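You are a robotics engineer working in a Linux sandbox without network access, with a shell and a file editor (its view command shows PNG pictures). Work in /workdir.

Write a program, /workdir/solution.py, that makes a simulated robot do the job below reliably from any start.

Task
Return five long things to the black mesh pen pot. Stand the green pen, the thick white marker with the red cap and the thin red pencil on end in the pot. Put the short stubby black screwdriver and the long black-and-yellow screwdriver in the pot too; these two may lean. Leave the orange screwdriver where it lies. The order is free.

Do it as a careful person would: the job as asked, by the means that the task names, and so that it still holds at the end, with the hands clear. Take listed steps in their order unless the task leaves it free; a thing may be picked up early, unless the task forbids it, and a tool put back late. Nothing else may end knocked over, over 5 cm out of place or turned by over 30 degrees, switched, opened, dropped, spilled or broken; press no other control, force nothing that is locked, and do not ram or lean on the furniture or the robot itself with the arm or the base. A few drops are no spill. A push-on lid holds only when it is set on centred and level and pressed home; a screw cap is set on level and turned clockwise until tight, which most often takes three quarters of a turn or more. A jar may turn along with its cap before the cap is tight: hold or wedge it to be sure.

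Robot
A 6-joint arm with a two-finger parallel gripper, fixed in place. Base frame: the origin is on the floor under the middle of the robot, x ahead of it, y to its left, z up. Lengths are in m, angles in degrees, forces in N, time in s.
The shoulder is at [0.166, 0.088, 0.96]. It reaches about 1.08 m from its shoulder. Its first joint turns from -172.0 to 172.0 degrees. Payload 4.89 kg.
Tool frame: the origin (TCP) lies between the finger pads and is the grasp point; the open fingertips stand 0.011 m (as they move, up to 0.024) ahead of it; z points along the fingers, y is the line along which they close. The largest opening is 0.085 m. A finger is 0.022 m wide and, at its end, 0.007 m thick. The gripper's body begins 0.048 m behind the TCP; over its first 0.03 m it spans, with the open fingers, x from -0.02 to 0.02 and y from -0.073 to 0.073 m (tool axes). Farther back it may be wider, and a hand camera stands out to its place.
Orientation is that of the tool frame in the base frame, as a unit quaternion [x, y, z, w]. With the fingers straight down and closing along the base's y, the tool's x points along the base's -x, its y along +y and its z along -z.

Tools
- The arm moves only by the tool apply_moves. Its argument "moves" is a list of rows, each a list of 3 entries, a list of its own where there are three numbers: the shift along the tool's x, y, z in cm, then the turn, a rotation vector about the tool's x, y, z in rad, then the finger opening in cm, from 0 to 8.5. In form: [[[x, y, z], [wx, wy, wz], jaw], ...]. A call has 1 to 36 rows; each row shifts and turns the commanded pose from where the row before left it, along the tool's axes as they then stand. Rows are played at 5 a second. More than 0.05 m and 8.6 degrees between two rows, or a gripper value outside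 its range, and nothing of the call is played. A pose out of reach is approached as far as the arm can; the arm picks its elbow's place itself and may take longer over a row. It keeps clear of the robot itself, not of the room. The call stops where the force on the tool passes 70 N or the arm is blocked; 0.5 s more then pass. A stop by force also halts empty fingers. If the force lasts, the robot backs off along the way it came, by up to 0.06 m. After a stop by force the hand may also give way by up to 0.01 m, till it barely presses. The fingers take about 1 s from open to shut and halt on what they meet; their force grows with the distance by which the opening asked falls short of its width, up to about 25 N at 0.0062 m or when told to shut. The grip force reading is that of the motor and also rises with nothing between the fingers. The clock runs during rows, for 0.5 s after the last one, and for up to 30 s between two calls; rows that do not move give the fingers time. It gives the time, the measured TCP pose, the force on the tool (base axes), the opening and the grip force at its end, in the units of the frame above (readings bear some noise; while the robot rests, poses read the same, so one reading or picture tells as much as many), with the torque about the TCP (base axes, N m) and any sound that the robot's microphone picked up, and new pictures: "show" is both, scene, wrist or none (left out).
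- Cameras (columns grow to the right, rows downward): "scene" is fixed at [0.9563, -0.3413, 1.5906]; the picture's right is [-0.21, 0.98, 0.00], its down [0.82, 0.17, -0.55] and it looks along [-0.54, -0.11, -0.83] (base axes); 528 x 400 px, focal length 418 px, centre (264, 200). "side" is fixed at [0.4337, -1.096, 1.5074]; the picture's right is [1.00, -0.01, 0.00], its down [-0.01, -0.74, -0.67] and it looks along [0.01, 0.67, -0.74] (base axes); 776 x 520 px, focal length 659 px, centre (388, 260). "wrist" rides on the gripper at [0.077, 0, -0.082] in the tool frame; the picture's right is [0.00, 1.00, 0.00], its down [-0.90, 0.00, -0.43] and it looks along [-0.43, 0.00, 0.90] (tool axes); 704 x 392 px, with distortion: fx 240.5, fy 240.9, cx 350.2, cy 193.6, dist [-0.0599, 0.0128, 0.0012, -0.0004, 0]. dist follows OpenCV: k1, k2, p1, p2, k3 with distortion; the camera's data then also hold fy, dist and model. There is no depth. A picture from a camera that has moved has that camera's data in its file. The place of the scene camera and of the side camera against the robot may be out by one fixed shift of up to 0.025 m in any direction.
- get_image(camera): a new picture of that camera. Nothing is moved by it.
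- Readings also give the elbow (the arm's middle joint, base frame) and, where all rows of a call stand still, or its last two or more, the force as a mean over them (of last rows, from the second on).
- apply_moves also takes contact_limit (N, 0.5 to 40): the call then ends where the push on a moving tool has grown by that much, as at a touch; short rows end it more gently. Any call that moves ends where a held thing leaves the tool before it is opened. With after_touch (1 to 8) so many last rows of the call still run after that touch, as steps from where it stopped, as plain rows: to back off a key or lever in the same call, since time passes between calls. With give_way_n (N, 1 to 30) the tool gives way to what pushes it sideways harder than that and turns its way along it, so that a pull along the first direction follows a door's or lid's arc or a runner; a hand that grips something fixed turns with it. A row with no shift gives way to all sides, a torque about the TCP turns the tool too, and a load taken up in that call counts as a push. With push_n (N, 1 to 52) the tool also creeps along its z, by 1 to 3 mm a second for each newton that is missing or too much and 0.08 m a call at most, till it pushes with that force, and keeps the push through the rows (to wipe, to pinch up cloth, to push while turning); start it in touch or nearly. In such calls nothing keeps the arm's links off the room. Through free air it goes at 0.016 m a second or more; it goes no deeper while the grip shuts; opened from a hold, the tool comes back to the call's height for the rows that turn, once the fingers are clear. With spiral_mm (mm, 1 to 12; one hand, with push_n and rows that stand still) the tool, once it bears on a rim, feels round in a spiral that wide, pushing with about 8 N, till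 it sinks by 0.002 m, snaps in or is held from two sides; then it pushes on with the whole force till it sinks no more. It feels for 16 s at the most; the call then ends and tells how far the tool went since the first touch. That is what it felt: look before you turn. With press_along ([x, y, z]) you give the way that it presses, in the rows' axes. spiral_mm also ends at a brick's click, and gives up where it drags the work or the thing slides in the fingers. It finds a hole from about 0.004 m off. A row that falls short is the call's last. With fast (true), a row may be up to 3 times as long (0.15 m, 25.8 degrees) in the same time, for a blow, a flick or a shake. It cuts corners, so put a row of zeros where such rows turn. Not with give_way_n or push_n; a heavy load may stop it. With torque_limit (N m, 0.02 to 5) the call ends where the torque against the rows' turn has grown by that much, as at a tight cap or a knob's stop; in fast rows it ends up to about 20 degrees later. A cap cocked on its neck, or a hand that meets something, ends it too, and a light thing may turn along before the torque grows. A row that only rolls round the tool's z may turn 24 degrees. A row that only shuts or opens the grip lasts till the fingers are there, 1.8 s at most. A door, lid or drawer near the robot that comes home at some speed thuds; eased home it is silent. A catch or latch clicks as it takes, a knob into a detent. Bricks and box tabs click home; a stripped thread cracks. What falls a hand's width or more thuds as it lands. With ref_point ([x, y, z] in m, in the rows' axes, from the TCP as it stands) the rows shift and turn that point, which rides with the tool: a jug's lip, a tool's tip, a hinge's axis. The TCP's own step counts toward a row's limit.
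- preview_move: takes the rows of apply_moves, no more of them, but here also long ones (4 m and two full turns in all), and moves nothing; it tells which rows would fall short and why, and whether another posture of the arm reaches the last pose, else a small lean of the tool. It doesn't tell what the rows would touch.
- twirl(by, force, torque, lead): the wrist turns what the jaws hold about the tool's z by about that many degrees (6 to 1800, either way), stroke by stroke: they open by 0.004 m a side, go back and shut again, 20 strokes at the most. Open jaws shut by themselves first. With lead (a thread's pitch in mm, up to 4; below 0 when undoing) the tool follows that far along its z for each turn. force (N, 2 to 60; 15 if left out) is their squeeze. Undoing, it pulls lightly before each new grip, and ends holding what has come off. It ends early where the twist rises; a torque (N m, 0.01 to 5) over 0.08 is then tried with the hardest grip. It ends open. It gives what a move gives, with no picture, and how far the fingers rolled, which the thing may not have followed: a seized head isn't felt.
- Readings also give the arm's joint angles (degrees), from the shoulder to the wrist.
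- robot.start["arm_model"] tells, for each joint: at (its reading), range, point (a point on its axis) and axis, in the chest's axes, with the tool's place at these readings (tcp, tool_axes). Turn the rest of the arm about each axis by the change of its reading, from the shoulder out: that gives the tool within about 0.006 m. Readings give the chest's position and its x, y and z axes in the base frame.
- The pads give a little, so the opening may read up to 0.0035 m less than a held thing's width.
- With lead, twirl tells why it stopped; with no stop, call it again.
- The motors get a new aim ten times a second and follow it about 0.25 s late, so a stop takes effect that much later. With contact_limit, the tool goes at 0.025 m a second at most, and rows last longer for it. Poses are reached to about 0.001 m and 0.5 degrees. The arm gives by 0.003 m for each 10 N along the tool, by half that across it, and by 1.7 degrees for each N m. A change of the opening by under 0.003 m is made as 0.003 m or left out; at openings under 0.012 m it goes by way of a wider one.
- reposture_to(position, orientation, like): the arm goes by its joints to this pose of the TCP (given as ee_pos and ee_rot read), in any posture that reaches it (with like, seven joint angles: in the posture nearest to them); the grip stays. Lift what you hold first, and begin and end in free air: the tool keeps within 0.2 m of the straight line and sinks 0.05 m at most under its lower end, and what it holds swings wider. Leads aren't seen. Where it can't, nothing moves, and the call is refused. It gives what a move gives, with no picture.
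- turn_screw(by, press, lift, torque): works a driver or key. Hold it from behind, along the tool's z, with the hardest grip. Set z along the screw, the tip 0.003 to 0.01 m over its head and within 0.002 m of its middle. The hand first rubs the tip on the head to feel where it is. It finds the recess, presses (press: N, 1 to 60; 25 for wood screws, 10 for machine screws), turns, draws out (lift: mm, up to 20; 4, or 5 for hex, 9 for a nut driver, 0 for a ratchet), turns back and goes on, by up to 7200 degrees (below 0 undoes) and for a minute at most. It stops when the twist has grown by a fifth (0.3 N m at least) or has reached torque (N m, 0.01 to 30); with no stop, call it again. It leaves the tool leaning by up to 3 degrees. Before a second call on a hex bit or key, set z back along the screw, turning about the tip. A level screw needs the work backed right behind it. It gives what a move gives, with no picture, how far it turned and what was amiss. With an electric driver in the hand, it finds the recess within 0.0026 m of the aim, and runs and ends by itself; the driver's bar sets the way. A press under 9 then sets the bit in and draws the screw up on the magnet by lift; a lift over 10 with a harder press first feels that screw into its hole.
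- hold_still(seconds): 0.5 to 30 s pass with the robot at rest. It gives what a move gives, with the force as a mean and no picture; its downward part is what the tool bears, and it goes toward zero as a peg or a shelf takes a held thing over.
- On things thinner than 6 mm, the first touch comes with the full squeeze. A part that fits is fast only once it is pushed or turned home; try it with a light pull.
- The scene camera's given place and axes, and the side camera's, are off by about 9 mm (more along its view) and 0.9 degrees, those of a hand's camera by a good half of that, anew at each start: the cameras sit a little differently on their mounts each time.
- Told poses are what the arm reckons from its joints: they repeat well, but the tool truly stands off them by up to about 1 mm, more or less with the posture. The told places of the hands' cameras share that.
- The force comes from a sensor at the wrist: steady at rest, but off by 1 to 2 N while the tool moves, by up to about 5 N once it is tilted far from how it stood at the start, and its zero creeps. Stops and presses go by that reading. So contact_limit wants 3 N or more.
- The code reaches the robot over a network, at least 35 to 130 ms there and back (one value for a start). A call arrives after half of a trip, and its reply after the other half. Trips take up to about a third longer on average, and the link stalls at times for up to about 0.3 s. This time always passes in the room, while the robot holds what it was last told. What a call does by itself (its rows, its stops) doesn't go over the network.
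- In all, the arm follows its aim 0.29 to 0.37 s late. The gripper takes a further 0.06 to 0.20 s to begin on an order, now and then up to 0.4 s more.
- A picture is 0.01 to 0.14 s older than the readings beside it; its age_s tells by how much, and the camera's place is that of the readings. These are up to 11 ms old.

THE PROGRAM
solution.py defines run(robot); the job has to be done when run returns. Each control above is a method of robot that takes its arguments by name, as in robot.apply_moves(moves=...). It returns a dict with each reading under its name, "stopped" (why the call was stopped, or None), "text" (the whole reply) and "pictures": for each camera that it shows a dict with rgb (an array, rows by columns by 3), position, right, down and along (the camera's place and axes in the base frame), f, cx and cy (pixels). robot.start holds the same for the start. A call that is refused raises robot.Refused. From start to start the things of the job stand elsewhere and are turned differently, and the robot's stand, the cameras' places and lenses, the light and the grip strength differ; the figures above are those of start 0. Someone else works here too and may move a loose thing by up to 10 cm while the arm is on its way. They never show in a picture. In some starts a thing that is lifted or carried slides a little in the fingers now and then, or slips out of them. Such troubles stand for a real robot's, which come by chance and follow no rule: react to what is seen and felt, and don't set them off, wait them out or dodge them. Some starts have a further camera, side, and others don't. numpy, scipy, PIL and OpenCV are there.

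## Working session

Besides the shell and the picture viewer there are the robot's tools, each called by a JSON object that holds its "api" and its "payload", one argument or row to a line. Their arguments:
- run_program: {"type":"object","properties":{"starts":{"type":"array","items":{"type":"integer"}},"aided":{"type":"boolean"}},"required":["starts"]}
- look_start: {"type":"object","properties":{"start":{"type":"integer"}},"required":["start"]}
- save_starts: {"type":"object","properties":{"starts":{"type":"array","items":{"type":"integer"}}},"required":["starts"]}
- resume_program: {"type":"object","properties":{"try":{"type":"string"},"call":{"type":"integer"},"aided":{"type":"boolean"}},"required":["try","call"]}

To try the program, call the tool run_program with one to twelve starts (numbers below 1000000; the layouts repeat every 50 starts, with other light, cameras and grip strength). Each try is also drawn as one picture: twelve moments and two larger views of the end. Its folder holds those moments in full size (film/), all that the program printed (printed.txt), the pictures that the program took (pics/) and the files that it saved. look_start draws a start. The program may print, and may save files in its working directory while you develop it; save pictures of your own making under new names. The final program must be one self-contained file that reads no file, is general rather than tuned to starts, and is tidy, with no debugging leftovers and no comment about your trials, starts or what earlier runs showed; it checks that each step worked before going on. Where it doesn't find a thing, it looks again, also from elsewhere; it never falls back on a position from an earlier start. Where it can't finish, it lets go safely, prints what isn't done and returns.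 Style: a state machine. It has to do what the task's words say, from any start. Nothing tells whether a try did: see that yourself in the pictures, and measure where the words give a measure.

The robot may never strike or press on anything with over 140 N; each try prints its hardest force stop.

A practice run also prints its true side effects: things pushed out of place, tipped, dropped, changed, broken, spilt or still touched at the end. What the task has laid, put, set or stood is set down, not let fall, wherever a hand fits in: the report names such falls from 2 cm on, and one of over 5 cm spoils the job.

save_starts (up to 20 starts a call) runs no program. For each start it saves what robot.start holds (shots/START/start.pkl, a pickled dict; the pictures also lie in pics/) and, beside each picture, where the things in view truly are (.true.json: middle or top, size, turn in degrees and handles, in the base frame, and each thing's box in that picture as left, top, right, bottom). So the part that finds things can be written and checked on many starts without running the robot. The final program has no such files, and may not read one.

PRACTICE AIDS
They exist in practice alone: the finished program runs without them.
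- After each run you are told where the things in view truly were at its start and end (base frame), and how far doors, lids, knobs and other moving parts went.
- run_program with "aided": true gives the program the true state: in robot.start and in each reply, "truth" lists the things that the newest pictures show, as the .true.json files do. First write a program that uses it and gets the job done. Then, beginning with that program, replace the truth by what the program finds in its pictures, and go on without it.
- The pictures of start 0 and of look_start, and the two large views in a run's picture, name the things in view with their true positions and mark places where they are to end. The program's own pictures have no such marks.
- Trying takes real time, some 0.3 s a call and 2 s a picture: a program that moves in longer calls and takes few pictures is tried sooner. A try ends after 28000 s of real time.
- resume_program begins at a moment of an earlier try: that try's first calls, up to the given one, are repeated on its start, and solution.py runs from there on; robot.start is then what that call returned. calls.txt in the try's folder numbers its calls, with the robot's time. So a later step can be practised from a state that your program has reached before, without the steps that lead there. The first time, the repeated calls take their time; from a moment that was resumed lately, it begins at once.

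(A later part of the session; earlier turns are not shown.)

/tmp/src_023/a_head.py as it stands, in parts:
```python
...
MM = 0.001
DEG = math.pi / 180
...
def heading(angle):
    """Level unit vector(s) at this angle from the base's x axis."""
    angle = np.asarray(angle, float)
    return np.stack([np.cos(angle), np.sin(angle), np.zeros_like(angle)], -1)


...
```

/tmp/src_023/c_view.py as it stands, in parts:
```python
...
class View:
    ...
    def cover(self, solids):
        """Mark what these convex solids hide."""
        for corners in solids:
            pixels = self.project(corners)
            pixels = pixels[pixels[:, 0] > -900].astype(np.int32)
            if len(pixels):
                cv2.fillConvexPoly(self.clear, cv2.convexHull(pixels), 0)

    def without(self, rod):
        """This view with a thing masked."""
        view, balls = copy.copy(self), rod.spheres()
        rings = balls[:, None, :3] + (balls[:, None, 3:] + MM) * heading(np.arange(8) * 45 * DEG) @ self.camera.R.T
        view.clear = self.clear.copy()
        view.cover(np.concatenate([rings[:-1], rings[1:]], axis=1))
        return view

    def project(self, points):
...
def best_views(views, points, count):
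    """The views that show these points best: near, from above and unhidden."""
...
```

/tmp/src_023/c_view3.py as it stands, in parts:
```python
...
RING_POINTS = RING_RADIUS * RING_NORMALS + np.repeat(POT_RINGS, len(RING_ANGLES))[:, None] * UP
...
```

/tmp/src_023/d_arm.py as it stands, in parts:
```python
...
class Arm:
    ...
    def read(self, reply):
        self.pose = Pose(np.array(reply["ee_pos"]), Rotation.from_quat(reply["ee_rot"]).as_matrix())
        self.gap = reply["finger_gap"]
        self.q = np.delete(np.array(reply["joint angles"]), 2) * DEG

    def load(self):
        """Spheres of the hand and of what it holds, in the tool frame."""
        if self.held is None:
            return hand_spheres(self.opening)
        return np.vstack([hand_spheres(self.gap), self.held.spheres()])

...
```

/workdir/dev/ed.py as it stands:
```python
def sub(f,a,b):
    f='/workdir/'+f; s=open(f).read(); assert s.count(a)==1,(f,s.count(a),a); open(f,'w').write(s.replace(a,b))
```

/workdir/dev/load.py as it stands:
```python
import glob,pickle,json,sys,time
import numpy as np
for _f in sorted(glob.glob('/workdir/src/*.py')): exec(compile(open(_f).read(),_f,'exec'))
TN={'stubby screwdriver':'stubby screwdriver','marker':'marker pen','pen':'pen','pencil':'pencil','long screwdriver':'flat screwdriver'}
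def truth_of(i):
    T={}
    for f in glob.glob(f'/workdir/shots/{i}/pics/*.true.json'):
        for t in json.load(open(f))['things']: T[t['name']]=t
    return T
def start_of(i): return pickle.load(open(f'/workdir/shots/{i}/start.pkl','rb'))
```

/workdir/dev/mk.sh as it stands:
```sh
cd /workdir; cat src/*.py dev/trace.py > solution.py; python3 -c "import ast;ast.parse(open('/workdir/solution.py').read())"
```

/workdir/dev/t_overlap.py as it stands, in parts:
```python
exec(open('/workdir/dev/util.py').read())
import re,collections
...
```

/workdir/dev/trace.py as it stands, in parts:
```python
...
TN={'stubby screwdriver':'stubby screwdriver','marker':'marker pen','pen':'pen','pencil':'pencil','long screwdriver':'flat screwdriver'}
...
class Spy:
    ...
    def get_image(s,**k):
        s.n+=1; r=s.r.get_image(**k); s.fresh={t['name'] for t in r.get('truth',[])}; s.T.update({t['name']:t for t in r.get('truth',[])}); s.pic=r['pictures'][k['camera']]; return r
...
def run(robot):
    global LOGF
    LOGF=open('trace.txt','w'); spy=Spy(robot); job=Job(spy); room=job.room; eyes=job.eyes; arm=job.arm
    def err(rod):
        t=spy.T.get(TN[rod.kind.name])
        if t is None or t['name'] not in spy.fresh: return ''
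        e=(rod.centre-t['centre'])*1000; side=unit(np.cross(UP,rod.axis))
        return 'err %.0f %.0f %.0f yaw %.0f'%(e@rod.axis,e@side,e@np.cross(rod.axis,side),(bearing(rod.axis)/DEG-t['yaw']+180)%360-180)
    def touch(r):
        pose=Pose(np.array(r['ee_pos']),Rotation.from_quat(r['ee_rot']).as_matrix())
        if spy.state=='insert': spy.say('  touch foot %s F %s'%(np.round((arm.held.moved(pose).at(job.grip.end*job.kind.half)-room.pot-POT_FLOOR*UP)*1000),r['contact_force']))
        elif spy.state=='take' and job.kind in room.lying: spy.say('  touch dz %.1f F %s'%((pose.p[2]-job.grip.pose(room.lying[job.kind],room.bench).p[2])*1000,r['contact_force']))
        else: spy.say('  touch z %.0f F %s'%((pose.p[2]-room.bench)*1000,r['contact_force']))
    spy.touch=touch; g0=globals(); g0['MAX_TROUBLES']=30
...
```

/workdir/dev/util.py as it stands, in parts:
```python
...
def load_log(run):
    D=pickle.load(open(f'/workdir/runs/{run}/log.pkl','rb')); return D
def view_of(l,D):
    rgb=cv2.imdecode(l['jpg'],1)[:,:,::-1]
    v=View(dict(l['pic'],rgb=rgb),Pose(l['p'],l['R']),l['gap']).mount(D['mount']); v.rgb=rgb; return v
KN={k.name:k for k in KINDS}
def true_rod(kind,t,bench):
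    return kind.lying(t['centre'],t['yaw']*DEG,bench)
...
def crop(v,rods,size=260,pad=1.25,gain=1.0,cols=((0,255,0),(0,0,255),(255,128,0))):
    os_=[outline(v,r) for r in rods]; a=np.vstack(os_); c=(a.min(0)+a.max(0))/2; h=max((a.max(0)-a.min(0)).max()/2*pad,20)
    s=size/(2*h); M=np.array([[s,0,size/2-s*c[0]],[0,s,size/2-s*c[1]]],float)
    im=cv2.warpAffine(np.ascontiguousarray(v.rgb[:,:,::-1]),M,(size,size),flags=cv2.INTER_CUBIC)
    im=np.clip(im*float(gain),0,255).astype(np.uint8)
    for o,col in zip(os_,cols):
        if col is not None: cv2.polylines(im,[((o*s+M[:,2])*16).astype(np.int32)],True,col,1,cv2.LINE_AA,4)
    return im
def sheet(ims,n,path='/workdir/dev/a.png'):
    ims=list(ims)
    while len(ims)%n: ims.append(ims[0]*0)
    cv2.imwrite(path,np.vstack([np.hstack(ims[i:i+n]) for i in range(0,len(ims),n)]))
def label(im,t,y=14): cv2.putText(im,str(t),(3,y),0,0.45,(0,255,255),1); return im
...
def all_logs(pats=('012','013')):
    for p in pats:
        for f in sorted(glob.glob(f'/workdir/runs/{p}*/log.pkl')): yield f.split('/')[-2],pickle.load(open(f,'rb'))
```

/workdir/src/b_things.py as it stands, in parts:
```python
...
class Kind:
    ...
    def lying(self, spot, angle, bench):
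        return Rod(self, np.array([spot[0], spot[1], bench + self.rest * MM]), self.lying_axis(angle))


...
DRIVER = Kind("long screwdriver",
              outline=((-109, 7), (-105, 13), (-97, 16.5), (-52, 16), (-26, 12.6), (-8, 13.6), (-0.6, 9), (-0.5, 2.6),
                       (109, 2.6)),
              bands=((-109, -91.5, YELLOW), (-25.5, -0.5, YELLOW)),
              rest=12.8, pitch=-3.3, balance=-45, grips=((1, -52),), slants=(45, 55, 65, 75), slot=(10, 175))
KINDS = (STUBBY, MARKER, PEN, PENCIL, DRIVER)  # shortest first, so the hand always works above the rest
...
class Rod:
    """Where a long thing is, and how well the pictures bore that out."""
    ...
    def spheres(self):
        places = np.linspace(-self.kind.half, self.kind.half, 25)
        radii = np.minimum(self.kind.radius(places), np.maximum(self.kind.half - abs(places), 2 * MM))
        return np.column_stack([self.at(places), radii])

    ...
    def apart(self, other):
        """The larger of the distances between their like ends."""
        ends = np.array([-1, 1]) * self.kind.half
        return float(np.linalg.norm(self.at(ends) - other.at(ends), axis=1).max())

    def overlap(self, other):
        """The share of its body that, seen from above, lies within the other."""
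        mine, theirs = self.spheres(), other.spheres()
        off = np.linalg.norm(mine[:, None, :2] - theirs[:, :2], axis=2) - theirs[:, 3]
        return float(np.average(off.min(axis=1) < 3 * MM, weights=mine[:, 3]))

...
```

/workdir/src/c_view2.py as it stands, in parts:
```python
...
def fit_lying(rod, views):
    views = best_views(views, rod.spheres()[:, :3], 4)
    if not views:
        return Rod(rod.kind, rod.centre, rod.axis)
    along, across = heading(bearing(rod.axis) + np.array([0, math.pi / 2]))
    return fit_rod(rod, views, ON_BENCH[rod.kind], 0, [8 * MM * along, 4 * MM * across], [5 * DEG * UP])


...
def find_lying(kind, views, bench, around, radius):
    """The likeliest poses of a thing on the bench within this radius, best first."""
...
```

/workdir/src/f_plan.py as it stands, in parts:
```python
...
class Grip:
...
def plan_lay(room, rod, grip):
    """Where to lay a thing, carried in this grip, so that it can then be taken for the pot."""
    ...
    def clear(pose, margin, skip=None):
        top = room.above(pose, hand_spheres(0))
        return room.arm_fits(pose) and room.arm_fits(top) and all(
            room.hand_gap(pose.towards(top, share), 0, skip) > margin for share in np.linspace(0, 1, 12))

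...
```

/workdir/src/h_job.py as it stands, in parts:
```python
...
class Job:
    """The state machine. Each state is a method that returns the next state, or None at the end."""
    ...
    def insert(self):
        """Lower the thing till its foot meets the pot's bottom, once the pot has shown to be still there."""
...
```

```bash
cd /workdir; python3 dev/lint.py; sed -n 1,75p src/h_job.py; sed -n 135,345p src/h_job.py
```

```text
unused ['__init__']
1745 lines
# ---------------------------------------------------------------- the job

MAX_TRIES = 24
MAX_REGRIPS = 4
MAX_PROBES = 2  # times that a thing is lowered into the pot before it is taken anew
MAX_TROUBLES = 60
MAX_LEAN = 20 * DEG
FIRST_LOOKS, FURTHER_LOOKS = ((-60, 40), (0, 5), (60, 40)), ((100, 35), (0, 45), (-100, 35))  # bearings and slopes


class Job:
    """The state machine. Each state is a method that returns the next state, or None at the end."""

    def __init__(self, robot):
        self.robot = robot
        self.arm = Arm(robot)
        self.room = Room(self.arm.kin)
        self.eyes = Eyes(robot, self.arm, self.room)
        self.kind = self.grip = self.slot = self.laid = None
        self.tries = dict.fromkeys(KINDS, 0)
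        self.regrips = {kind: [] for kind in KINDS}  # poses at which it was tried to take a thing out of the pot
        self.troubles = self.probes = 0
        self.unchecked = False  # the pot has been worked in since the last look into it
        self.unsure = set()  # things that should be in the pot, but may be on the bench
        self.put_off = set()  # things that wait till another has been taken
        self.in_the_way = []  # things that have to come out of the pot again, the last one first
        self.missed = []  # grips that have come up empty
        self.blocked = []  # feet in the pot, from its middle, that didn't reach the bottom

    def run(self):
        state = self.choose
        while state is not None:
            try:
                state = state()
            except (Trouble, self.robot.Refused) as trouble:
                print(f"{state.__name__}: {trouble}")
                self.troubles += 1
                state = self.recover if self.troubles < MAX_TROUBLES + 5 else None
        self.report()

    def report(self):
        for kind in KINDS:
            if kind not in self.room.potted:
                print(f"Not done: the {kind.name} is not in the pot.")
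            elif self.room.potted[kind].score < POTTED_SEEN[kind]:
                print(f"Not sure: the {kind.name} went into the pot, but shows neither there nor on the bench.")
            elif self.leans(kind):
                print(f"Not done: the {kind.name} leans by {self.room.potted[kind].lean() / DEG:.0f} degrees.")

    def leans(self, kind):
        rod = self.room.potted[kind]
        return kind in STANDING and rod.score > POTTED_SEEN[kind] and rod.lean() > MAX_LEAN

    def wanted(self, kind):
        if kind in self.room.potted:
            return self.leans(kind) and len(self.regrips[kind]) < MAX_REGRIPS and self.tries[kind] < MAX_TRIES // 2
        return self.tries[kind] < MAX_TRIES

    def choose(self):
        """Decide what comes next."""
        room, holding = self.room, self.arm.held is not None
        if self.troubles >= MAX_TROUBLES:
            return self.put_back if holding else None
        if room.centre is None:
            return self.survey
        if not room.pot_found:
            return self.search_pot
        if holding:
            return self.carry if self.grip.potting else self.put_back
        if self.unchecked:
            return self.verify
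        if self.unsure:
            self.kind = self.unsure.pop()
            return self.search
        self.in_the_way = [kind for kind in self.in_the_way if kind in room.potted]
            if self.eyes.locate(kind, views, spot, radius, least):
                room.potted.pop(kind, None)
                return self.choose if inside else self.approach
        return self.choose if inside else self.search_in_pot

    def search_in_pot(self):
        """The thing isn't on the bench; it may have fallen into the pot."""
        kind, room = self.kind, self.room
        views = self.look_into_pot(FIRST_LOOKS, max(room.pot_top() - room.bench, 2 * kind.half))
        inside = max((fit_potted(Rod(kind, room.pot + kind.half * UP, way * UP), views, room.pot) for way in (1, -1)),
                     key=lambda rod: rod.score)
        if inside.score > POTTED_SEEN[kind] + 0.1:
            room.potted[kind], self.unchecked = inside, True
        else:
            print(f"The {kind.name} is nowhere to be seen.")
            self.tries[kind] += 2
            self.put_off.add(kind)
            room.lookalikes[kind].clear()
        return self.choose

    # -------- taking

    def plan_grip(self):
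        """Choose a grip for the pot if there is one, else one to lay the thing better. Returns its pose, or None."""
        room, rod = self.room, self.room.lying[self.kind]
        grips = sorted(potting_grips(self.kind) + moving_grips(self.kind),
                       key=lambda grip: (sum(grip.like(other) for other in self.missed) // 2, not grip.potting))
        for margin, grip in itertools.product((5 * MM, 0), grips):
            if grip.fits(room, rod, margin):
                self.grip, self.laid = grip, None if grip.potting else plan_lay(room, rod, grip)
                if grip.potting or self.laid:
                    return grip.pose(rod, room.bench)
        return None

    def nudge(self):
        """Push a thing that can't be taken as it lies, once it has plainly shown there twice."""
        arm, room, rod = self.arm, self.room, self.room.lying[self.kind]
        again = room.doubts(rod) > 0
        stroke = plan_nudge(room, rod) if again and rod.score > PLAINLY_SEEN else None
        room.doubt(self.kind)
        if stroke is None:
            self.put_off |= {self.kind} if again else set()
            raise Trouble(f"there is no way to take the {self.kind.name}")
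        first, last = stroke
        arm.opening = 0
        self.eyes.swing_to(room.above(first, arm.load()))
        if not arm.straight(first, touch=4):
            arm.straight(last, 4 * MM, touch=5)
            arm.straight(arm.pose.towards(first, 0.15))
        self.draw_out()
        return self.choose

    def approach(self):
        """Come down over the thing in two steps, finding it anew at each."""
        arm, room, kind = self.arm, self.room, self.kind
        pose = self.plan_grip()
        if pose is None:
            return self.nudge
        arm.opening = self.grip.opening
        self.eyes.swing_to(room.above(pose, arm.load()))
        for rise in (HOVER, 0):
            if not self.eyes.track(room.lying[kind], [self.eyes.snap()]):
                room.doubt(kind)
                raise Trouble(f"the {kind.name} is not where it was seen")
            pose = self.grip.pose(room.lying[kind], room.bench)
            over = Pose(np.append(pose.p[:2], arm.pose.p[2]), pose.R)
            distance, angle = arm.pose.apart(over)
            if distance > 0.015 or angle > 12 * DEG or not self.grip.fits(room, room.lying[kind], 0):
                return self.recover
            arm.straight(over)
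            if rise and arm.straight(pose.shifted(rise * UP), touch=6):
                self.missed.append(self.grip)
                raise Trouble("the hand met something on its way down")
        return self.take

    def take(self):
        """Feel for the bench with the fingertips, shut them just above it and lift."""
        arm, room, kind = self.arm, self.room, self.kind
        rod = room.lying[kind]
        pose = self.grip.pose(rod, room.bench)
        self.missed.append(self.grip)
        rise = 0
        if arm.straight(pose.shifted(6 * MM * UP), touch=5) or arm.straight(pose.shifted(-6 * MM * UP), MM, touch=3):
            rise = max(arm.pose.p[2] + 1.5 * MM - pose.p[2], -BENCH_DOUBT)
        if rise > self.grip.width / 2 + BENCH_DOUBT and len(self.missed) < 4:
            raise Trouble(f"the fingers met something beside the {kind.name}")
        arm.straight(pose.shifted(rise * UP))
        room.doubt(kind)
        self.shut_on(rod.seen_from(pose.shifted(max(rise - BENCH_DOUBT, 0) * UP)))
        self.eyes.note_taken(rod)
        if not self.grip.potting:
            arm.straight(room.above(arm.pose, arm.load(), 0))
            return self.lay
        arm.straight(plan_lift(room, arm.pose, arm.load(), kind))
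        return self.carry

    def straighten(self):
        """Draw out a thing that leans too far, to stand it anew."""
        self.put_off.add(self.kind)
        self.take_from_pot()
        return self.carry

    def make_room(self):
        """Draw out a thing that keeps an earlier one from going in, to lay it on the bench."""
        self.take_from_pot()
        self.grip.potting = False
        return self.put_back

    def take_from_pot(self):
        arm, room, rod = self.arm, self.room, self.room.potted[self.kind]
        plan = plan_regrip(room, rod, self.regrips[self.kind])
        if plan is None:
            raise Trouble(f"there is no way to take the {self.kind.name} where it stands")
        self.grip, pose = plan
        self.regrips[self.kind].append(pose)
        arm.opening, self.unchecked = self.grip.opening, True
        self.eyes.swing_to(room.above(backed_off(pose), arm.load()))
        if arm.straight(backed_off(pose), touch=4) or arm.straight(pose, touch=3):
            raise Trouble("the hand met something on its way in")
        self.shut_on(rod.seen_from(pose))
        del room.potted[self.kind]
        self.blocked.clear()
        arm.straight(drawn_along(pose, rod), 0.01)
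        self.draw_out()

    def shut_on(self, seen):
        """Shut the fingers on a thing that was seen here in the tool frame; they bring it to their middle."""
        self.arm.set_opening(0)
        if not self.gripping():
            raise Trouble(f"the fingers missed the {self.kind.name}")
        self.arm.held = Rod(self.kind, seen.centre * [1, 0, 1], unit(seen.axis * [1, 0, 1]))
        self.probes = 0
        for record in (self.room.lookalikes[self.kind], self.missed, self.put_off):
            record.clear()

    def gripping(self):
        return max(2 * MM, self.grip.width / 2 - 2 * MM) < self.arm.gap < self.grip.width + 6 * MM

    def draw_out(self):
        """Go straight up, as far as the arm can; a swing rises on by itself."""
        with contextlib.suppress(FellShort):
            self.arm.straight(self.room.above(self.arm.pose, self.arm.load()))

    def let_go(self):
        gap = self.arm.gap
        for spare in (4 * MM, 10 * MM):
            self.arm.set_opening(gap + spare)
        self.arm.held = None

    # -------- setting down

    def put_back(self):
        room = self.room
        self.laid = plan_lay(room, room.first_seen[self.kind], self.grip) or room.last_seen[self.kind]
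        return self.lay

    def lay(self):
        """Set the held thing down on the bench."""
        arm, room, laid = self.arm, self.room, self.laid
        pose = self.grip.pose(laid, room.bench)
        self.eyes.swing_to(room.above(pose, arm.load(), 0))
        if not arm.straight(pose.shifted(0.008 * UP), touch=5):
            arm.straight(pose.shifted(-0.012 * UP), MM, touch=3)
        arm.straight(arm.pose.shifted(MM * UP))
        self.let_go()
        room.note_lying(laid)
        self.draw_out()
        return self.choose

    def carry(self):
        """Bring the thing near the pot, see where the pot is and how the thing is held, and choose a slot for it."""
        arm, room, kind = self.arm, self.room, self.kind
        aside = heading(bearing(room.pot - arm.kin.base) + math.pi / 2)
        aside *= math.copysign(0.07, aside @ (room.centre - room.pot))
        if not self.eyes.locate_pot(self.eyes.look(room.pot + aside, 0.3, 0, 15), room.pot, NEARBY):
            raise Trouble("the pot doesn't show where it was")
        arm.held = fit_held(arm.held, self.eyes.latest)
        if arm.held.score < HELD_SEEN and self.tries[kind] < MAX_TRIES // 2:
            print(f"The {kind.name} doesn't show in the fingers as it should.")
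            return self.put_back
        self.slot = plan_slot(room, arm.held, self.grip, arm.gap, self.blocked) if self.probes < MAX_PROBES else None
        if self.slot is None:
            print(f"The {kind.name} doesn't go into the pot like this.")
            self.in_the_way = list(KINDS[KINDS.index(kind) + 1:])
            return self.put_back
        return self.insert

    def slot_pose(self, height):
        return self.slot.pose(self.room.pot, self.arm.held, self.grip.end, height)

    def insert(self):
        """Lower the thing till its foot meets the pot's bottom, once the pot has shown to be still there."""
        arm, room, eyes = self.arm, self.room, self.eyes
        self.blocked.append(self.slot.radius * heading(self.slot.angle))
        self.probes += 1
        self.unchecked = True
        eyes.swing_to(room.above(self.slot_pose(0.04), arm.load()))
        if not arm.straight(self.slot_pose(POT_HEIGHT + 0.012), touch=5) and not eyes.pot_strayed():
            if not arm.follow([self.slot_pose(height) for height in np.linspace(0.102, 0.006, 15)], touch=4):
                arm.straight(self.slot_pose(-0.028), MM, touch=3)
            foot = arm.held.moved(arm.pose).at(self.grip.end * self.kind.half)
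            if foot[2] - room.bench - POT_FLOOR < 0.012:
                return self.release
        raise Trouble(f"the {self.kind.name} didn't get to the bottom of the pot")

    def release(self):
        arm, room = self.arm, self.room
        arm.straight(arm.pose.shifted(0.7 * MM * UP))
        room.potted[self.kind] = Rod(self.kind, arm.held.centre, arm.held.axis).moved(arm.pose)
        self.blocked.clear()
        self.let_go()
```

```bash
cd /workdir; cat > /tmp/e4.py <<'E'
import sys; sys.path.insert(0,'/workdir/dev')
from ed import sub
F='src/h_job.py'
sub(F,'''        self.laid = plan_lay(room, room.first_seen[self.kind], self.grip) or room.last_seen[self.kind]
''','''        home = room.first_seen.setdefault(self.kind, self.kind.lying(room.centre, 0, room.bench))
        self.laid = plan_lay(room, home, self.grip) or room.last_seen.get(self.kind, home)
''')
sub(F,'''            self.put_off |= {self.kind} if again else set()
''','''            if again:
                self.put_off.add(self.kind)
''')
sub('dev/trace.py',"    LOGF=open('trace.txt','w'); spy=Spy(robot); job=Job(spy);","""    LOGF=open('trace.txt','w'); spy=Spy(robot)
    if robot.start['time']>1:
        st=dict(robot.start); st['pictures']={c:robot.get_image(camera=c)['pictures'][c] for c in('scene','wrist')}; spy.start=st; print('resumed',sorted(robot.start))
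    job=Job(spy);""")
E
python3 /tmp/e4.py; sh dev/mk.sh; sed -n 48,56p runs/023_start73/calls.txt | cut -c1-140; grep -n "TROUBLE" runs/022_start74/trace.txt | cut -c1-170| head -4; sed -n 183,188p runs/023_start82/calls.txt | cut -c1-140
```

```text
48 107.5 s apply_moves
49 109.2 s apply_moves
50 110.4 s apply_moves
51 111.3 s apply_moves
52 112.9 s apply_moves
53 116.0 s apply_moves
54 116.1 s get_image
55 119.5 s apply_moves
56 119.5 s get_image
67: 148   305 carry    TROUBLE drvr Trouble('stopped in row 18: the held thing left the tool; the commanded pose is now the measured one') gap 0.0 at [ 0.415 -0.724  1.09
69: 156   316 approach TROUBLE drvr Trouble('there is no way to take the long screwdriver') gap 50.4 at [ 0.385 -0.775  0.978]
79: 258   503 approach TROUBLE drvr Trouble('there is no way to take the long screwdriver') gap 50.4 at [ 0.391 -0.856  0.987]
183 372.4 s apply_moves
184 374.7 s apply_moves
185 375.6 s apply_moves
186 377.3 s apply_moves
187 379.1 s apply_moves
188 379.1 s get_image
```

{"api": "resume_program", "payload": {
  "try": "023_start73",
  "call": 52,
  "aided": true
}}

```text
start 73: the program crashed; ended at 148 s after 21 calls; force stops 0; side effects: none; picture: runs/024_start73/film.png
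truly, at the start (base frame, m): pen middle [0.774, -0.324, 0.755], turned 51.0 degrees; pen pot middle [0.409, -0.761, 0.799], turned 71.0 degrees; marker pen middle [0.62, -0.343, 0.759], turned -2.0 degrees; pencil middle [0.398, -0.394, 0.754], turned -44.0 degrees; stubby screwdriver middle [0.428, -0.597, 0.766], turned -23.0 degrees; flat screwdriver middle [0.286, -0.606, 0.765], turned 76.0 degrees
truly, at the end (base frame, m): pen middle [0.774, -0.324, 0.755], turned 51.0 degrees; pen pot middle [0.409, -0.761, 0.799], turned 71.0 degrees; marker pen middle [0.62, -0.343, 0.759], turned -2.0 degrees; pencil middle [0.398, -0.394, 0.754], turned -44.0 degrees; stubby screwdriver middle [0.291, -0.711, 0.762], turned -110.0 degrees; flat screwdriver middle [0.286, -0.606, 0.765], turned 75.0 degrees; memory card middle [0.648, -0.678, 0.751], turned -140.0 degrees; memory card middle [0.654, -0.728, 0.751], turned 162.0 degrees
truly, parts that move: left arrow key slides from 0 (shut) to 2 (open) mm: -0 at the start, -0 to -0 on the way, -0 at the end; down arrow key slides from 0 (shut) to 2 (open) mm: -0 at the start, -0 to -0 on the way, -0 at the end; right arrow key slides from 0 (shut) to 2 (open) mm: -0 at the start, -0 to -0 on the way, -0 at the end; right Ctrl key slides from 0 (shut) to 2 (open) mm: -0 at the start, -0 to -0 on the way, -0 at the end; Alt Gr key slides from 0 (shut) to 2 (open) mm: -0 at the start, -0 to -0 on the way, -0 at the end; up arrow key slides from 0 (shut) to 2 (open) mm: -0 at the start, -0 to -0 on the way, -0 at the end; Slash key slides from 0 (shut) to 2 (open) mm: -0 at the start, -0 to -0 on the way, -0 at the end; parts scale tare button slides from 0 (shut) to 2 (open) mm: -0 at the start, -0 to -0 on the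 way, -0 at the end
resumed ['arm_model', 'chest axes', 'chest position', 'contact_force', 'ee_pos', 'ee_rot', 'elbow', 'finger_gap', 'gripper_force', 'joint angles', "joints allow a turn about the tool's z of", 'mean force', 'moment', 'pictures', 'stopped', 'text', 'time', 'truth']
Traceback (most recent call last):
  File "solution.py", line 1847, in run
    try: job.run()
         ~~~~~~~^^
  File "solution.py", line 1387, in run
    state = state()
  File "solution.py", line 1792, in g
    if name=='approach': spy.say('%s end %d slant %.0f potting %d -> %s'%(SHORT[job.kind],job.grip.end,job.grip.slant/DEG,job.grip.potting,n.__name__))
                                                                                          ^^^^^^^^^^^^
AttributeError: 'NoneType' object has no attribute 'end'
```

```bash
cd /workdir; python3 - <<'E'
import sys; sys.path.insert(0,'/workdir/dev')
from ed import sub
sub('dev/trace.py',"if name=='approach': spy.say","if name=='approach' and n.__name__!='nudge': spy.say")
E
sh dev/mk.sh
```

```text
(no output)
```

{"api": "resume_program", "payload": {
  "try": "023_start73",
  "call": 52,
  "aided": true
}}

```text
start 73: the program ran to its end; ended at 564 s after 234 calls; force stops 0; side effects: none; picture: runs/025_start73/film.png
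truly, at the start (base frame, m): pen middle [0.774, -0.324, 0.755], turned 51.0 degrees; pen pot middle [0.409, -0.761, 0.799], turned 71.0 degrees; marker pen middle [0.62, -0.343, 0.759], turned -2.0 degrees; pencil middle [0.398, -0.394, 0.754], turned -44.0 degrees; stubby screwdriver middle [0.428, -0.597, 0.766], turned -23.0 degrees; flat screwdriver middle [0.286, -0.606, 0.765], turned 76.0 degrees
truly, at the end (base frame, m): pen middle [0.391, -0.745, 0.824], turned 121.0 degrees; pen pot middle [0.41, -0.763, 0.799], turned 71.0 degrees; marker pen middle [0.392, -0.776, 0.821], turned -11.0 degrees; pencil middle [0.431, -0.74, 0.839], turned 54.0 degrees; stubby screwdriver middle [0.421, -0.78, 0.801], turned -100.0 degrees; flat screwdriver middle [0.404, -0.724, 0.854], turned -80.0 degrees; cross screwdriver middle [0.338, -0.935, 0.765], turned -94.0 degrees; parts scale middle [0.14, -0.72, 0.759], turned 180.0 degrees; pliers middle [0.2, -0.902, 0.758], turned 168.0 degrees; red power slider middle [0.45, -0.99, 0.783], slid to 0.011 (shut 0.0, open 0.011); parts scale tare button middle [0.085, -0.634, 0.769], slid to -0.0 (shut 0.0, open 0.002); white data plug at the switch middle [0.515, -0.926, 0.765], turned 180.0 degrees; insulating tape middle [0.265, -1.015, 0.759], turned 180.0 degrees; orange rescue stick middle [0.577, -0.822, 0.754], turned -105.0 degrees; empty tape core middle [0.2, -1.0, 0.759], turned 180.0 degrees; blue backup stick middle [0.587, -0.775, 0.754], turned -70.0 degrees
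truly, parts that move: parts scale tare button slides from 0 (shut) to 2 (open) mm: -0 at the start, -0 to -0 on the way, -0 at the end; space bar slides from 0 (shut) to 2 (open) mm: -0 at the start, -0 to -0 on the way, -0 at the end; Alt key slides from 0 (shut) to 2 (open) mm: -0 at the start, -0 to -0 on the way, -0 at the end; Menu key slides from 0 (shut) to 2 (open) mm: -0 at the start, -0 to -0 on the way, -0 at the end; Alt Gr key slides from 0 (shut) to 2 (open) mm: -0 at the start, -0 to -0 on the way, -0 at the end; FN key slides from 0 (shut) to 2 (open) mm: -0 at the start, -0 to -0 on the way, -0 at the end; right arrow key slides from 0 (shut) to 2 (open) mm: -0 at the start, -0 to -0 on the way, -0 at the end; down arrow key slides from 0 (shut) to 2 (open) mm: -0 at the start, -0 to -0 on the way, -0 at the end
resumed ['arm_model', 'chest axes', 'chest position', 'contact_force', 'ee_pos', 'ee_rot', 'elbow', 'finger_gap', 'gripper_force', 'joint angles', "joints allow a turn about the tool's z of", 'mean force', 'moment', 'pictures', 'stopped', 'text', 'time', 'truth']
nudge: there is no way to take the stubby screwdriver
take: stopped in row 6: the held thing left the tool; the commanded pose is now the measured one
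take: stopped in row 8: the held thing left the tool; the commanded pose is now the measured one
```

```bash
cd /workdir; sed -n 1,34p runs/025_start73/trace.txt | cut -c1-130
```

```text
  19   148 survey   locate_pot ok 0.66 err [ 2. -0.]
  19   148 survey   locate drvr 0.49 [ 0.289 -0.608] err -1 -3 -2 yaw -1
  19   148 survey   locate pncl 0.83 [ 0.401 -0.396] err 4 0 0 yaw 0
  19   148 survey   locate pen 0.69 [ 0.776 -0.324] err 1 -1 0 yaw 0
  19   148 survey   locate mark 0.79 [ 0.623 -0.344] err 3 -1 1 yaw -1
  19   148 survey   locate stub 0.51 [ 0.293 -0.721] err 8 5 4 yaw 4
  19   148 survey   bench 0.7504 mount [-1.3  6.1 -2.2  5.   2.  -0.4]
  19   148 nudge    TROUBLE stub Trouble('there is no way to take the stubby screwdriver') gap 85.2 at [ 0.55  -0.37   0.963]
  23   169 search   locate drvr 0.66 [ 0.289 -0.609] err -3 -4 -2 yaw 1
  23   169 search   locate stub 0.60 [ 0.296 -0.714] err 1 6 3 yaw 4
  28   188 nudge    NUDGED
  32   198 search   locate drvr 0.73 [ 0.289 -0.609] err -2 -3 -2 yaw -0
  32   198 search   locate stub 0.63 [ 0.284 -0.756] err 2 6 3 yaw 5
  34   204 approach locate stub 0.68 [ 0.284 -0.755] err 2 5 3 yaw 5
  37   209 approach locate stub 0.58 [ 0.281 -0.76 ] err 7 4 4 yaw 8
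  38   211 approach stub end 1 slant 90 potting 0 -> take
  40   216 take       touch dz -4.2 F [-0.2, 0.3, 0.9]
  43   220 take     slant 90 place -14 gap 35.2
  47   238 lay        touch z 23 F [-0.6, -0.2, -0.1]
  53   248 approach locate stub 0.59 [ 0.375 -0.638] err 4 1 3 yaw 7
  56   254 approach locate stub NO [0.34, 0.32, 0.31]
  57   256 approach stub end -1 slant 35 potting 1 -> take
  59   261 take       touch dz -1.8 F [-2.5, -0.9, 2.1]
  62   265 take     slant 35 place 27 gap 6.0
  64   269 carry    locate_pot ok 0.74 err [ 2. -1.]
  64   269 carry    held 0.66 -> insert
  64   269 carry    slot r 18 az 18 hand 20 -> insert
  67   273 insert   pot_strayed ok 0.00 err [ 2. -1.]
  69   280 insert     touch foot [ 10. -14.   2.] F [0.7, 0.2, 0.3]
  69   280 insert   -> release
  80   296 verify   locate_pot ok 0.74 err [ 2. -1.]
  80   296 verify     stub 0.43 lean 1 az 124 err 3 1 -3 yaw 151 true 7
  82   301 approach locate mark 0.84 [ 0.623 -0.343] err 3 0 1 yaw 0
  85   306 approach locate mark 0.86 [ 0.623 -0.343] err 3 0 1 yaw -0
```

{"api": "resume_program", "payload": {
  "try": "022_start74",
  "call": 150,
  "aided": true
}}

```text
start 74: the program ran to its end; ended at 1995 s after 821 calls; force stops 0; side effects: backup stick was pushed out of place; drive was pushed out of place; picture: runs/026_start74/film.png
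truly, at the start (base frame, m): pen middle [0.837, -0.518, 0.755], turned 19.0 degrees; pen pot middle [0.403, -0.824, 0.799], turned 2.0 degrees; marker pen middle [0.663, -0.586, 0.759], turned 103.0 degrees; pencil middle [0.534, -0.46, 0.754], turned -173.0 degrees; stubby screwdriver middle [0.506, -0.385, 0.766], turned 42.0 degrees; flat screwdriver middle [0.282, -0.653, 0.765], turned -87.0 degrees; parts scale tare button middle [0.085, -0.684, 0.769], slid to -0.0 (shut 0.0, open 0.002); parts scale middle [0.14, -0.77, 0.759], turned 180.0 degrees; nut middle [-0.048, -0.698, 0.768], turned -180.0 degrees; steel parts dish middle [-0.07, -0.71, 0.771], turned 180.0 degrees
truly, at the end (base frame, m): pen middle [0.392, -0.802, 0.824], turned -75.0 degrees; pen pot middle [0.405, -0.826, 0.799], turned 2.0 degrees; marker pen middle [0.383, -0.83, 0.821], turned -72.0 degrees; pencil middle [0.42, -0.799, 0.839], turned 78.0 degrees; stubby screwdriver middle [0.413, -0.84, 0.801], turned 122.0 degrees; flat screwdriver middle [0.473, -0.834, 0.765], turned 130.0 degrees; cross screwdriver middle [0.338, -0.985, 0.765], turned -94.0 degrees; pliers middle [0.201, -0.952, 0.758], turned 168.0 degrees; parts scale middle [0.14, -0.772, 0.759], turned -180.0 degrees; red power slider middle [0.45, -1.04, 0.783], slid to 0.011 (shut 0.0, open 0.011); parts scale tare button middle [0.085, -0.687, 0.769], slid to -0.0 (shut 0.0, open 0.002); insulating tape middle [0.265, -1.065, 0.759], turned 180.0 degrees; white data plug at the switch middle [0.515, -0.976, 0.765], turned -180.0 degrees; empty tape core middle [0.2, -1.05, 0.759], turned 180.0 degrees; orange rescue stick middle [0.576, -0.874, 0.754], turned -94.0 degrees; bolt middle [0.333, -1.201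, 1.008], turned 175.0 degrees
truly, parts that move: parts scale tare button slides from 0 (shut) to 2 (open) mm: -0 at the start, -0 to -0 on the way, -0 at the end; left arrow key slides from 0 (shut) to 2 (open) mm: -0 at the start, -0 to -0 on the way, -0 at the end; right Ctrl key slides from 0 (shut) to 2 (open) mm: -0 at the start, -0 to -0 on the way, -0 at the end; Alt Gr key slides from 0 (shut) to 2 (open) mm: -0 at the start, -0 to -0 on the way, -0 at the end; right Shift key slides from 0 (shut) to 2 (open) mm: -0 at the start, -0 to -0 on the way, -0 at the end; Slash key slides from 0 (shut) to 2 (open) mm: -0 at the start, -0 to -0 on the way, -0 at the end; full stop key slides from 0 (shut) to 2 (open) mm: -0 at the start, -0 to -0 on the way, -0 at the end; Comma key slides from 0 (shut) to 2 (open) mm: -0 at the start, -0 to -0 on the way, -0 at the end
resumed ['arm_model', 'chest axes', 'chest position', 'contact_force', 'ee_pos', 'ee_rot', 'elbow', 'finger_gap', 'gripper_force', 'joint angles', "joints allow a turn about the tool's z of", 'mean force', 'moment', 'pictures', 'stopped', 'text', 'time', 'truth']
The stubby screwdriver is nowhere to be seen.
The long screwdriver is nowhere to be seen.
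The stubby screwdriver is nowhere to be seen.
The long screwdriver is nowhere to be seen.
The stubby screwdriver is nowhere to be seen.
The long screwdriver is nowhere to be seen.
The stubby screwdriver is nowhere to be seen.
The long screwdriver is nowhere to be seen.
take: the fingers met something beside the stubby screwdriver
take: the fingers met something beside the stubby screwdriver
take: the fingers missed the stubby screwdriver
The stubby screwdriver is nowhere to be seen.
The long screwdriver is nowhere to be seen.
take: the fingers missed the stubby screwdriver
The stubby screwdriver is nowhere to be seen.
The long screwdriver is nowhere to be seen.
take: the fingers missed the stubby screwdriver
The stubby screwdriver is nowhere to be seen.
The long screwdriver is nowhere to be seen.
The long screwdriver is nowhere to be seen.
Not done: the stubby screwdriver is not in the pot.
Not done: the long screwdriver is not in the pot.
```

```bash
cd /workdir; grep "drvr\|stub" runs/026_start74/trace.txt | cut -c1-150 | head -60
```

```text
  19   343 survey   locate drvr NO [0.37, 0.31, 0.22]
  19   343 survey   locate stub NO [0.46, 0.33, 0.32]
  33   389 search   locate stub NO [0.44, 0.37, 0.33]
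  51   430 search   locate stub NO [0.44, 0.4, 0.4]
 211   745 search   locate drvr NO [0.38, 0.26, 0.21]
 229   782 search   locate drvr NO [0.31, 0.31, 0.19]
 249   821 search   locate stub NO [0.43, 0.34, 0.34]
 267   862 search   locate stub NO [0.48, 0.41, 0.4]
 288   906 search   locate drvr NO [0.38, 0.37, 0.25]
 306   942 search   locate drvr NO [0.31, 0.31, 0.18]
 326   981 search   locate stub NO [0.43, 0.39, 0.32]
 344  1020 search   locate stub NO [0.44, 0.42, 0.38]
 365  1063 search   locate drvr NO [0.35, 0.23, 0.22]
 383  1099 search   locate drvr NO [0.29, 0.2, 0.17]
 403  1140 search   locate stub NO [0.44, 0.39, 0.33]
 421  1180 search   locate stub NO [0.39, 0.39, 0.38]
 442  1223 search   locate drvr NO [0.33, 0.33, 0.28]
 460  1259 search   locate drvr NO [0.27, 0.27, 0.2]
 480  1298 search   locate stub 0.52 [ 0.107 -0.686] err 274 -209 4 yaw 69
 482  1307 approach locate stub 0.49 [ 0.118 -0.684] err 280 -185 5 yaw 64
 485  1313 approach locate stub 0.49 [ 0.115 -0.687] err 293 -166 7 yaw 60
 486  1314 approach stub end -1 slant 35 potting 1 -> take
 487  1316 take     TROUBLE stub Trouble('the fingers met something beside the stubby screwdriver') gap 24.4 at [ 0.069 -0.689  0.79 ]
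 490  1319 approach locate stub NO [0.41, 0.36, 0.36]
 493  1325 approach locate stub 0.47 [ 0.115 -0.684] err 285 -182 6 yaw 63
 494  1327 approach stub end -1 slant 35 potting 1 -> take
 495  1329 take     TROUBLE stub Trouble('the fingers met something beside the stubby screwdriver') gap 24.4 at [ 0.069 -0.688  0.79 ]
 498  1338 approach locate stub 0.49 [ 0.12  -0.684] err 277 -187 5 yaw 64
 501  1343 approach locate stub 0.48 [ 0.116 -0.681] err 318 -117 11 yaw 50
 502  1344 approach stub end 1 slant 90 potting 0 -> take
 505  1350 take     TROUBLE stub Trouble('the fingers missed the stubby screwdriver') gap 0.0 at [ 0.141 -0.683  0.792]
 511  1362 search   locate stub NO [0.49, 0.41, 0.34]
 525  1393 search   locate stub NO [0.38, 0.33, 0.32]
 543  1433 search   locate stub NO [0.46, 0.42, 0.4]
 564  1476 search   locate drvr NO [0.39, 0.37, 0.37]
 582  1511 search   locate drvr NO [0.31, 0.31, 0.2]
 592  1532 search   locate stub 0.51 [ 0.106 -0.687] err 305 -160 9 yaw 59
 594  1537 approach locate stub 0.47 [ 0.119 -0.683] err 279 -185 5 yaw 64
 597  1542 approach locate stub 0.49 [ 0.116 -0.681] err 318 -116 11 yaw 50
 598  1544 approach stub end 1 slant 90 potting 0 -> take
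 601  1550 take     TROUBLE stub Trouble('the fingers missed the stubby screwdriver') gap 0.0 at [ 0.141 -0.683  0.792]
 607  1562 search   locate stub NO [0.5, 0.39, 0.37]
 621  1594 search   locate stub NO [0.36, 0.35, 0.32]
 639  1634 search   locate stub NO [0.46, 0.42, 0.42]
 660  1676 search   locate drvr NO [0.38, 0.37, 0.33]
 678  1712 search   locate drvr NO [0.36, 0.23, 0.19]
 688  1732 search   locate stub 0.52 [ 0.107 -0.688] err 280 -199 5 yaw 67
 690  1739 approach locate stub 0.51 [ 0.103 -0.688] err 288 -193 7 yaw 66
 693  1744 approach locate stub 0.48 [ 0.103 -0.688] err 291 -188 7 yaw 65
 694  1746 approach stub end -1 slant 90 potting 0 -> take
 697  1751 take     TROUBLE stub Trouble('the fingers missed the stubby screwdriver') gap 0.0 at [ 0.127 -0.685  0.792]
 703  1761 search   locate stub NO [0.5, 0.45, 0.39]
 717  1792 search   locate stub NO [0.38, 0.36, 0.34]
 735  1832 search   locate stub NO [0.4, 0.39, 0.38]
 756  1874 search   locate drvr NO [0.38, 0.38, 0.31]
 774  1910 search   locate drvr NO [0.34, 0.34, 0.34]
 795  1949 search   locate drvr NO [0.38, 0.38, 0.22]
 813  1985 search   locate drvr NO [0.32, 0.25, 0.18]
```

```bash
cd /workdir; cat > dev/t_f2.py <<'E'
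exec(open('/workdir/dev/util.py').read())
D=load_log('026_start74'); bench=D['bench']; ls=[l for l in D['log'] if 196<=l['n']<=229]; vs=[view_of(l,D) for l in ls]
t=[l['truth']['flat screwdriver'] for l in ls if 'flat screwdriver' in l['truth']][-1]; print(t); tr=true_rod(DRIVER,t,bench)
best=best_views(vs,tr.spheres()[:,:3],8); ims=[]
for v in best:
    f=fit_lying(tr,[v]); ims.append(label(crop(v,[tr,f],300,gain=1.3),'%.2f'%f.score))
print(fit_lying(tr,vs).score,[(round(r.score,2),round(r.apart(tr)*1000)) for r in find_lying(DRIVER,vs,bench,tr.centre,.55)])
sheet(ims,4)
E
python3 dev/t_f2.py
```

```text
{'name': 'flat screwdriver', 'centre': [0.473, -0.834, 0.765], 'size': [0.214, 0.034, 0.031], 'yaw': 130.0, 'tilt': 22, 'foot_top_z': [0.744, 0.786], 'handles': [[0.512, -0.88, 0.765]]}
0.35911745176764415 [(0.36, 3), (0.21, 328), (0.21, 328), (0.2, 329), (0.19, 326), (0.19, 387), (0.16, 255), (0.07, 401)]
```

View /workdir/dev/a.png

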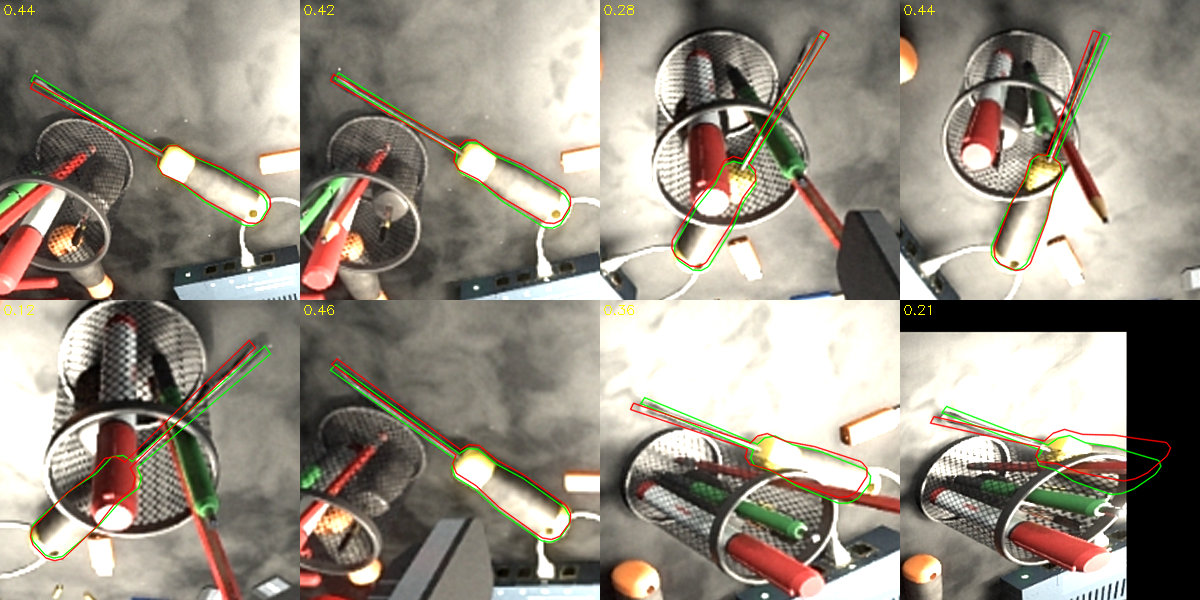

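```bash
cd /workdir; python3 - <<'E'
import sys; sys.path.insert(0,'/workdir/dev')
from ed import sub
sub('src/c_view.py','''    def without(self, rod):
        """This view with a thing masked."""
        view, balls = copy.copy(self), rod.spheres()
        rings = balls[:, None, :3] + (balls[:, None, 3:] + MM) * heading(np.arange(8) * 45 * DEG) @ self.camera.R.T
        view.clear = self.clear.copy()
        view.cover(np.concatenate([rings[:-1], rings[1:]], axis=1))
        return view
''','''    def without(self, *rods, solids=()):
        """This view with these things and convex solids masked."""
        view = copy.copy(self)
        view.clear = self.clear.copy()
        view.cover(solids)
        for balls in map(Rod.spheres, rods):
            rings = balls[:, None, :3] + (balls[:, None, 3:] + MM) * heading(np.arange(8) * 45 * DEG) @ self.camera.R.T
            view.cover(np.concatenate([rings[:-1], rings[1:]], axis=1))
        return view
''')
E
cat > dev/t_false.py <<'E'
exec(open('/workdir/dev/util.py').read())
import collections
R=collections.defaultdict(list); pats=sys.argv[1:]
for run,D in all_logs(pats):
    L=D['log']; bench=D['bench']; groups=[]; 
    for st,g in itertools.groupby(L,key=lambda l:(l['state'],l['kind'])):
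        g=list(g)
        if st[0]=='survey': groups.append(g)
        elif st[0]=='search' and len(g)>=9 and len(groups)<3: groups.append(g[-9:])
    for g in groups:
        vs=[view_of(l,D) for l in g]; T={}
        for l in g: T.update(l['truth'])
        if 'pen pot' not in T: continue
        pot=np.append(T['pen pot']['centre'][:2],bench); rods=[Rod(KN[k],*v) for k,v in g[-1]['potted'].items()]
        ms=[v.without(*rods,solids=[pot+RING_POINTS]) for v in vs]; c=np.array([.5,-.55,bench])
        for k in KINDS:
            t=T.get(TN[k.name])
            for name,views in(('plain',vs),('masked',ms)):
                F=[r for r in find_lying(k,views,bench,c,.55) if np.hypot(*(r.centre-pot)[:2])>.04]
                true=[r for r in F if t and math.dist(r.centre[:2],t['centre'][:2])<.02 and t['centre'][2]<.78]
                others=[true_rod(o,T[TN[o.name]],bench) for o in KINDS if TN[o.name] in T and T[TN[o.name]]['centre'][2]<.78]
                false=[r for r in F if not any(r.overlap(o)>.3 for o in others)]
                if t and t['centre'][2]<.78 and t['centre'][2]>.7: R[k.name,name,'true'].append(max([r.score for r in true],default=0))
                R[k.name,name,'false'].append(max([r.score for r in false],default=0))
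pickle.dump(dict(R),open('/tmp/false_%s.pkl'%pats[0],'wb'))
E
(python3 dev/t_false.py 020 021 &  python3 dev/t_false.py 022 023; wait); python3 - <<'E'
import pickle,numpy as np
a,b=(pickle.load(open('/tmp/false_%s.pkl'%p,'rb')) for p in('020','022'))
for k in sorted(a):
    v=np.array(a[k]+b[k]); print(k,len(v),(np.sort(v)[:5] if k[2]=='true' else np.sort(v)[::-1][:6]).round(2),'median %.2f'%np.median(v))
E
```

```text
('long screwdriver', 'masked', 'false') 57 [0.38 0.33 0.33 0.33 0.32 0.31] median 0.24
('long screwdriver', 'masked', 'true') 53 [0. 0. 0. 0. 0.] median 0.61
('long screwdriver', 'plain', 'false') 57 [0.33 0.32 0.31 0.3  0.28 0.28] median 0.21
('long screwdriver', 'plain', 'true') 53 [0. 0. 0. 0. 0.] median 0.61
('marker', 'masked', 'false') 57 [0.55 0.51 0.49 0.49 0.46 0.45] median 0.25
('marker', 'masked', 'true') 40 [0. 0. 0. 0. 0.] median 0.79
('marker', 'plain', 'false') 57 [0.49 0.47 0.45 0.43 0.41 0.4 ] median 0.23
('marker', 'plain', 'true') 40 [0. 0. 0. 0. 0.] median 0.78
('pen', 'masked', 'false') 57 [0.24 0.16 0.13 0.12 0.1  0.1 ] median 0.00
('pen', 'masked', 'true') 44 [0. 0. 0. 0. 0.] median 0.63
('pen', 'plain', 'false') 57 [0.26 0.24 0.23 0.2  0.2  0.19] median 0.06
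('pen', 'plain', 'true') 44 [0. 0. 0. 0. 0.] median 0.63
('pencil', 'masked', 'false') 57 [0.4  0.38 0.35 0.28 0.27 0.27] median 0.16
('pencil', 'masked', 'true') 50 [0. 0. 0. 0. 0.] median 0.78
('pencil', 'plain', 'false') 57 [0.38 0.35 0.31 0.3  0.29 0.29] median 0.16
('pencil', 'plain', 'true') 50 [0. 0. 0. 0. 0.] median 0.78
('stubby screwdriver', 'masked', 'false') 57 [0.53 0.53 0.52 0.51 0.51 0.51] median 0.45
('stubby screwdriver', 'masked', 'true') 39 [0. 0. 0. 0. 0.] median 0.66
('stubby screwdriver', 'plain', 'false') 57 [0.53 0.53 0.52 0.52 0.51 0.51] median 0.45
('stubby screwdriver', 'plain', 'true') 39 [0. 0. 0. 0. 0.] median 0.66
```

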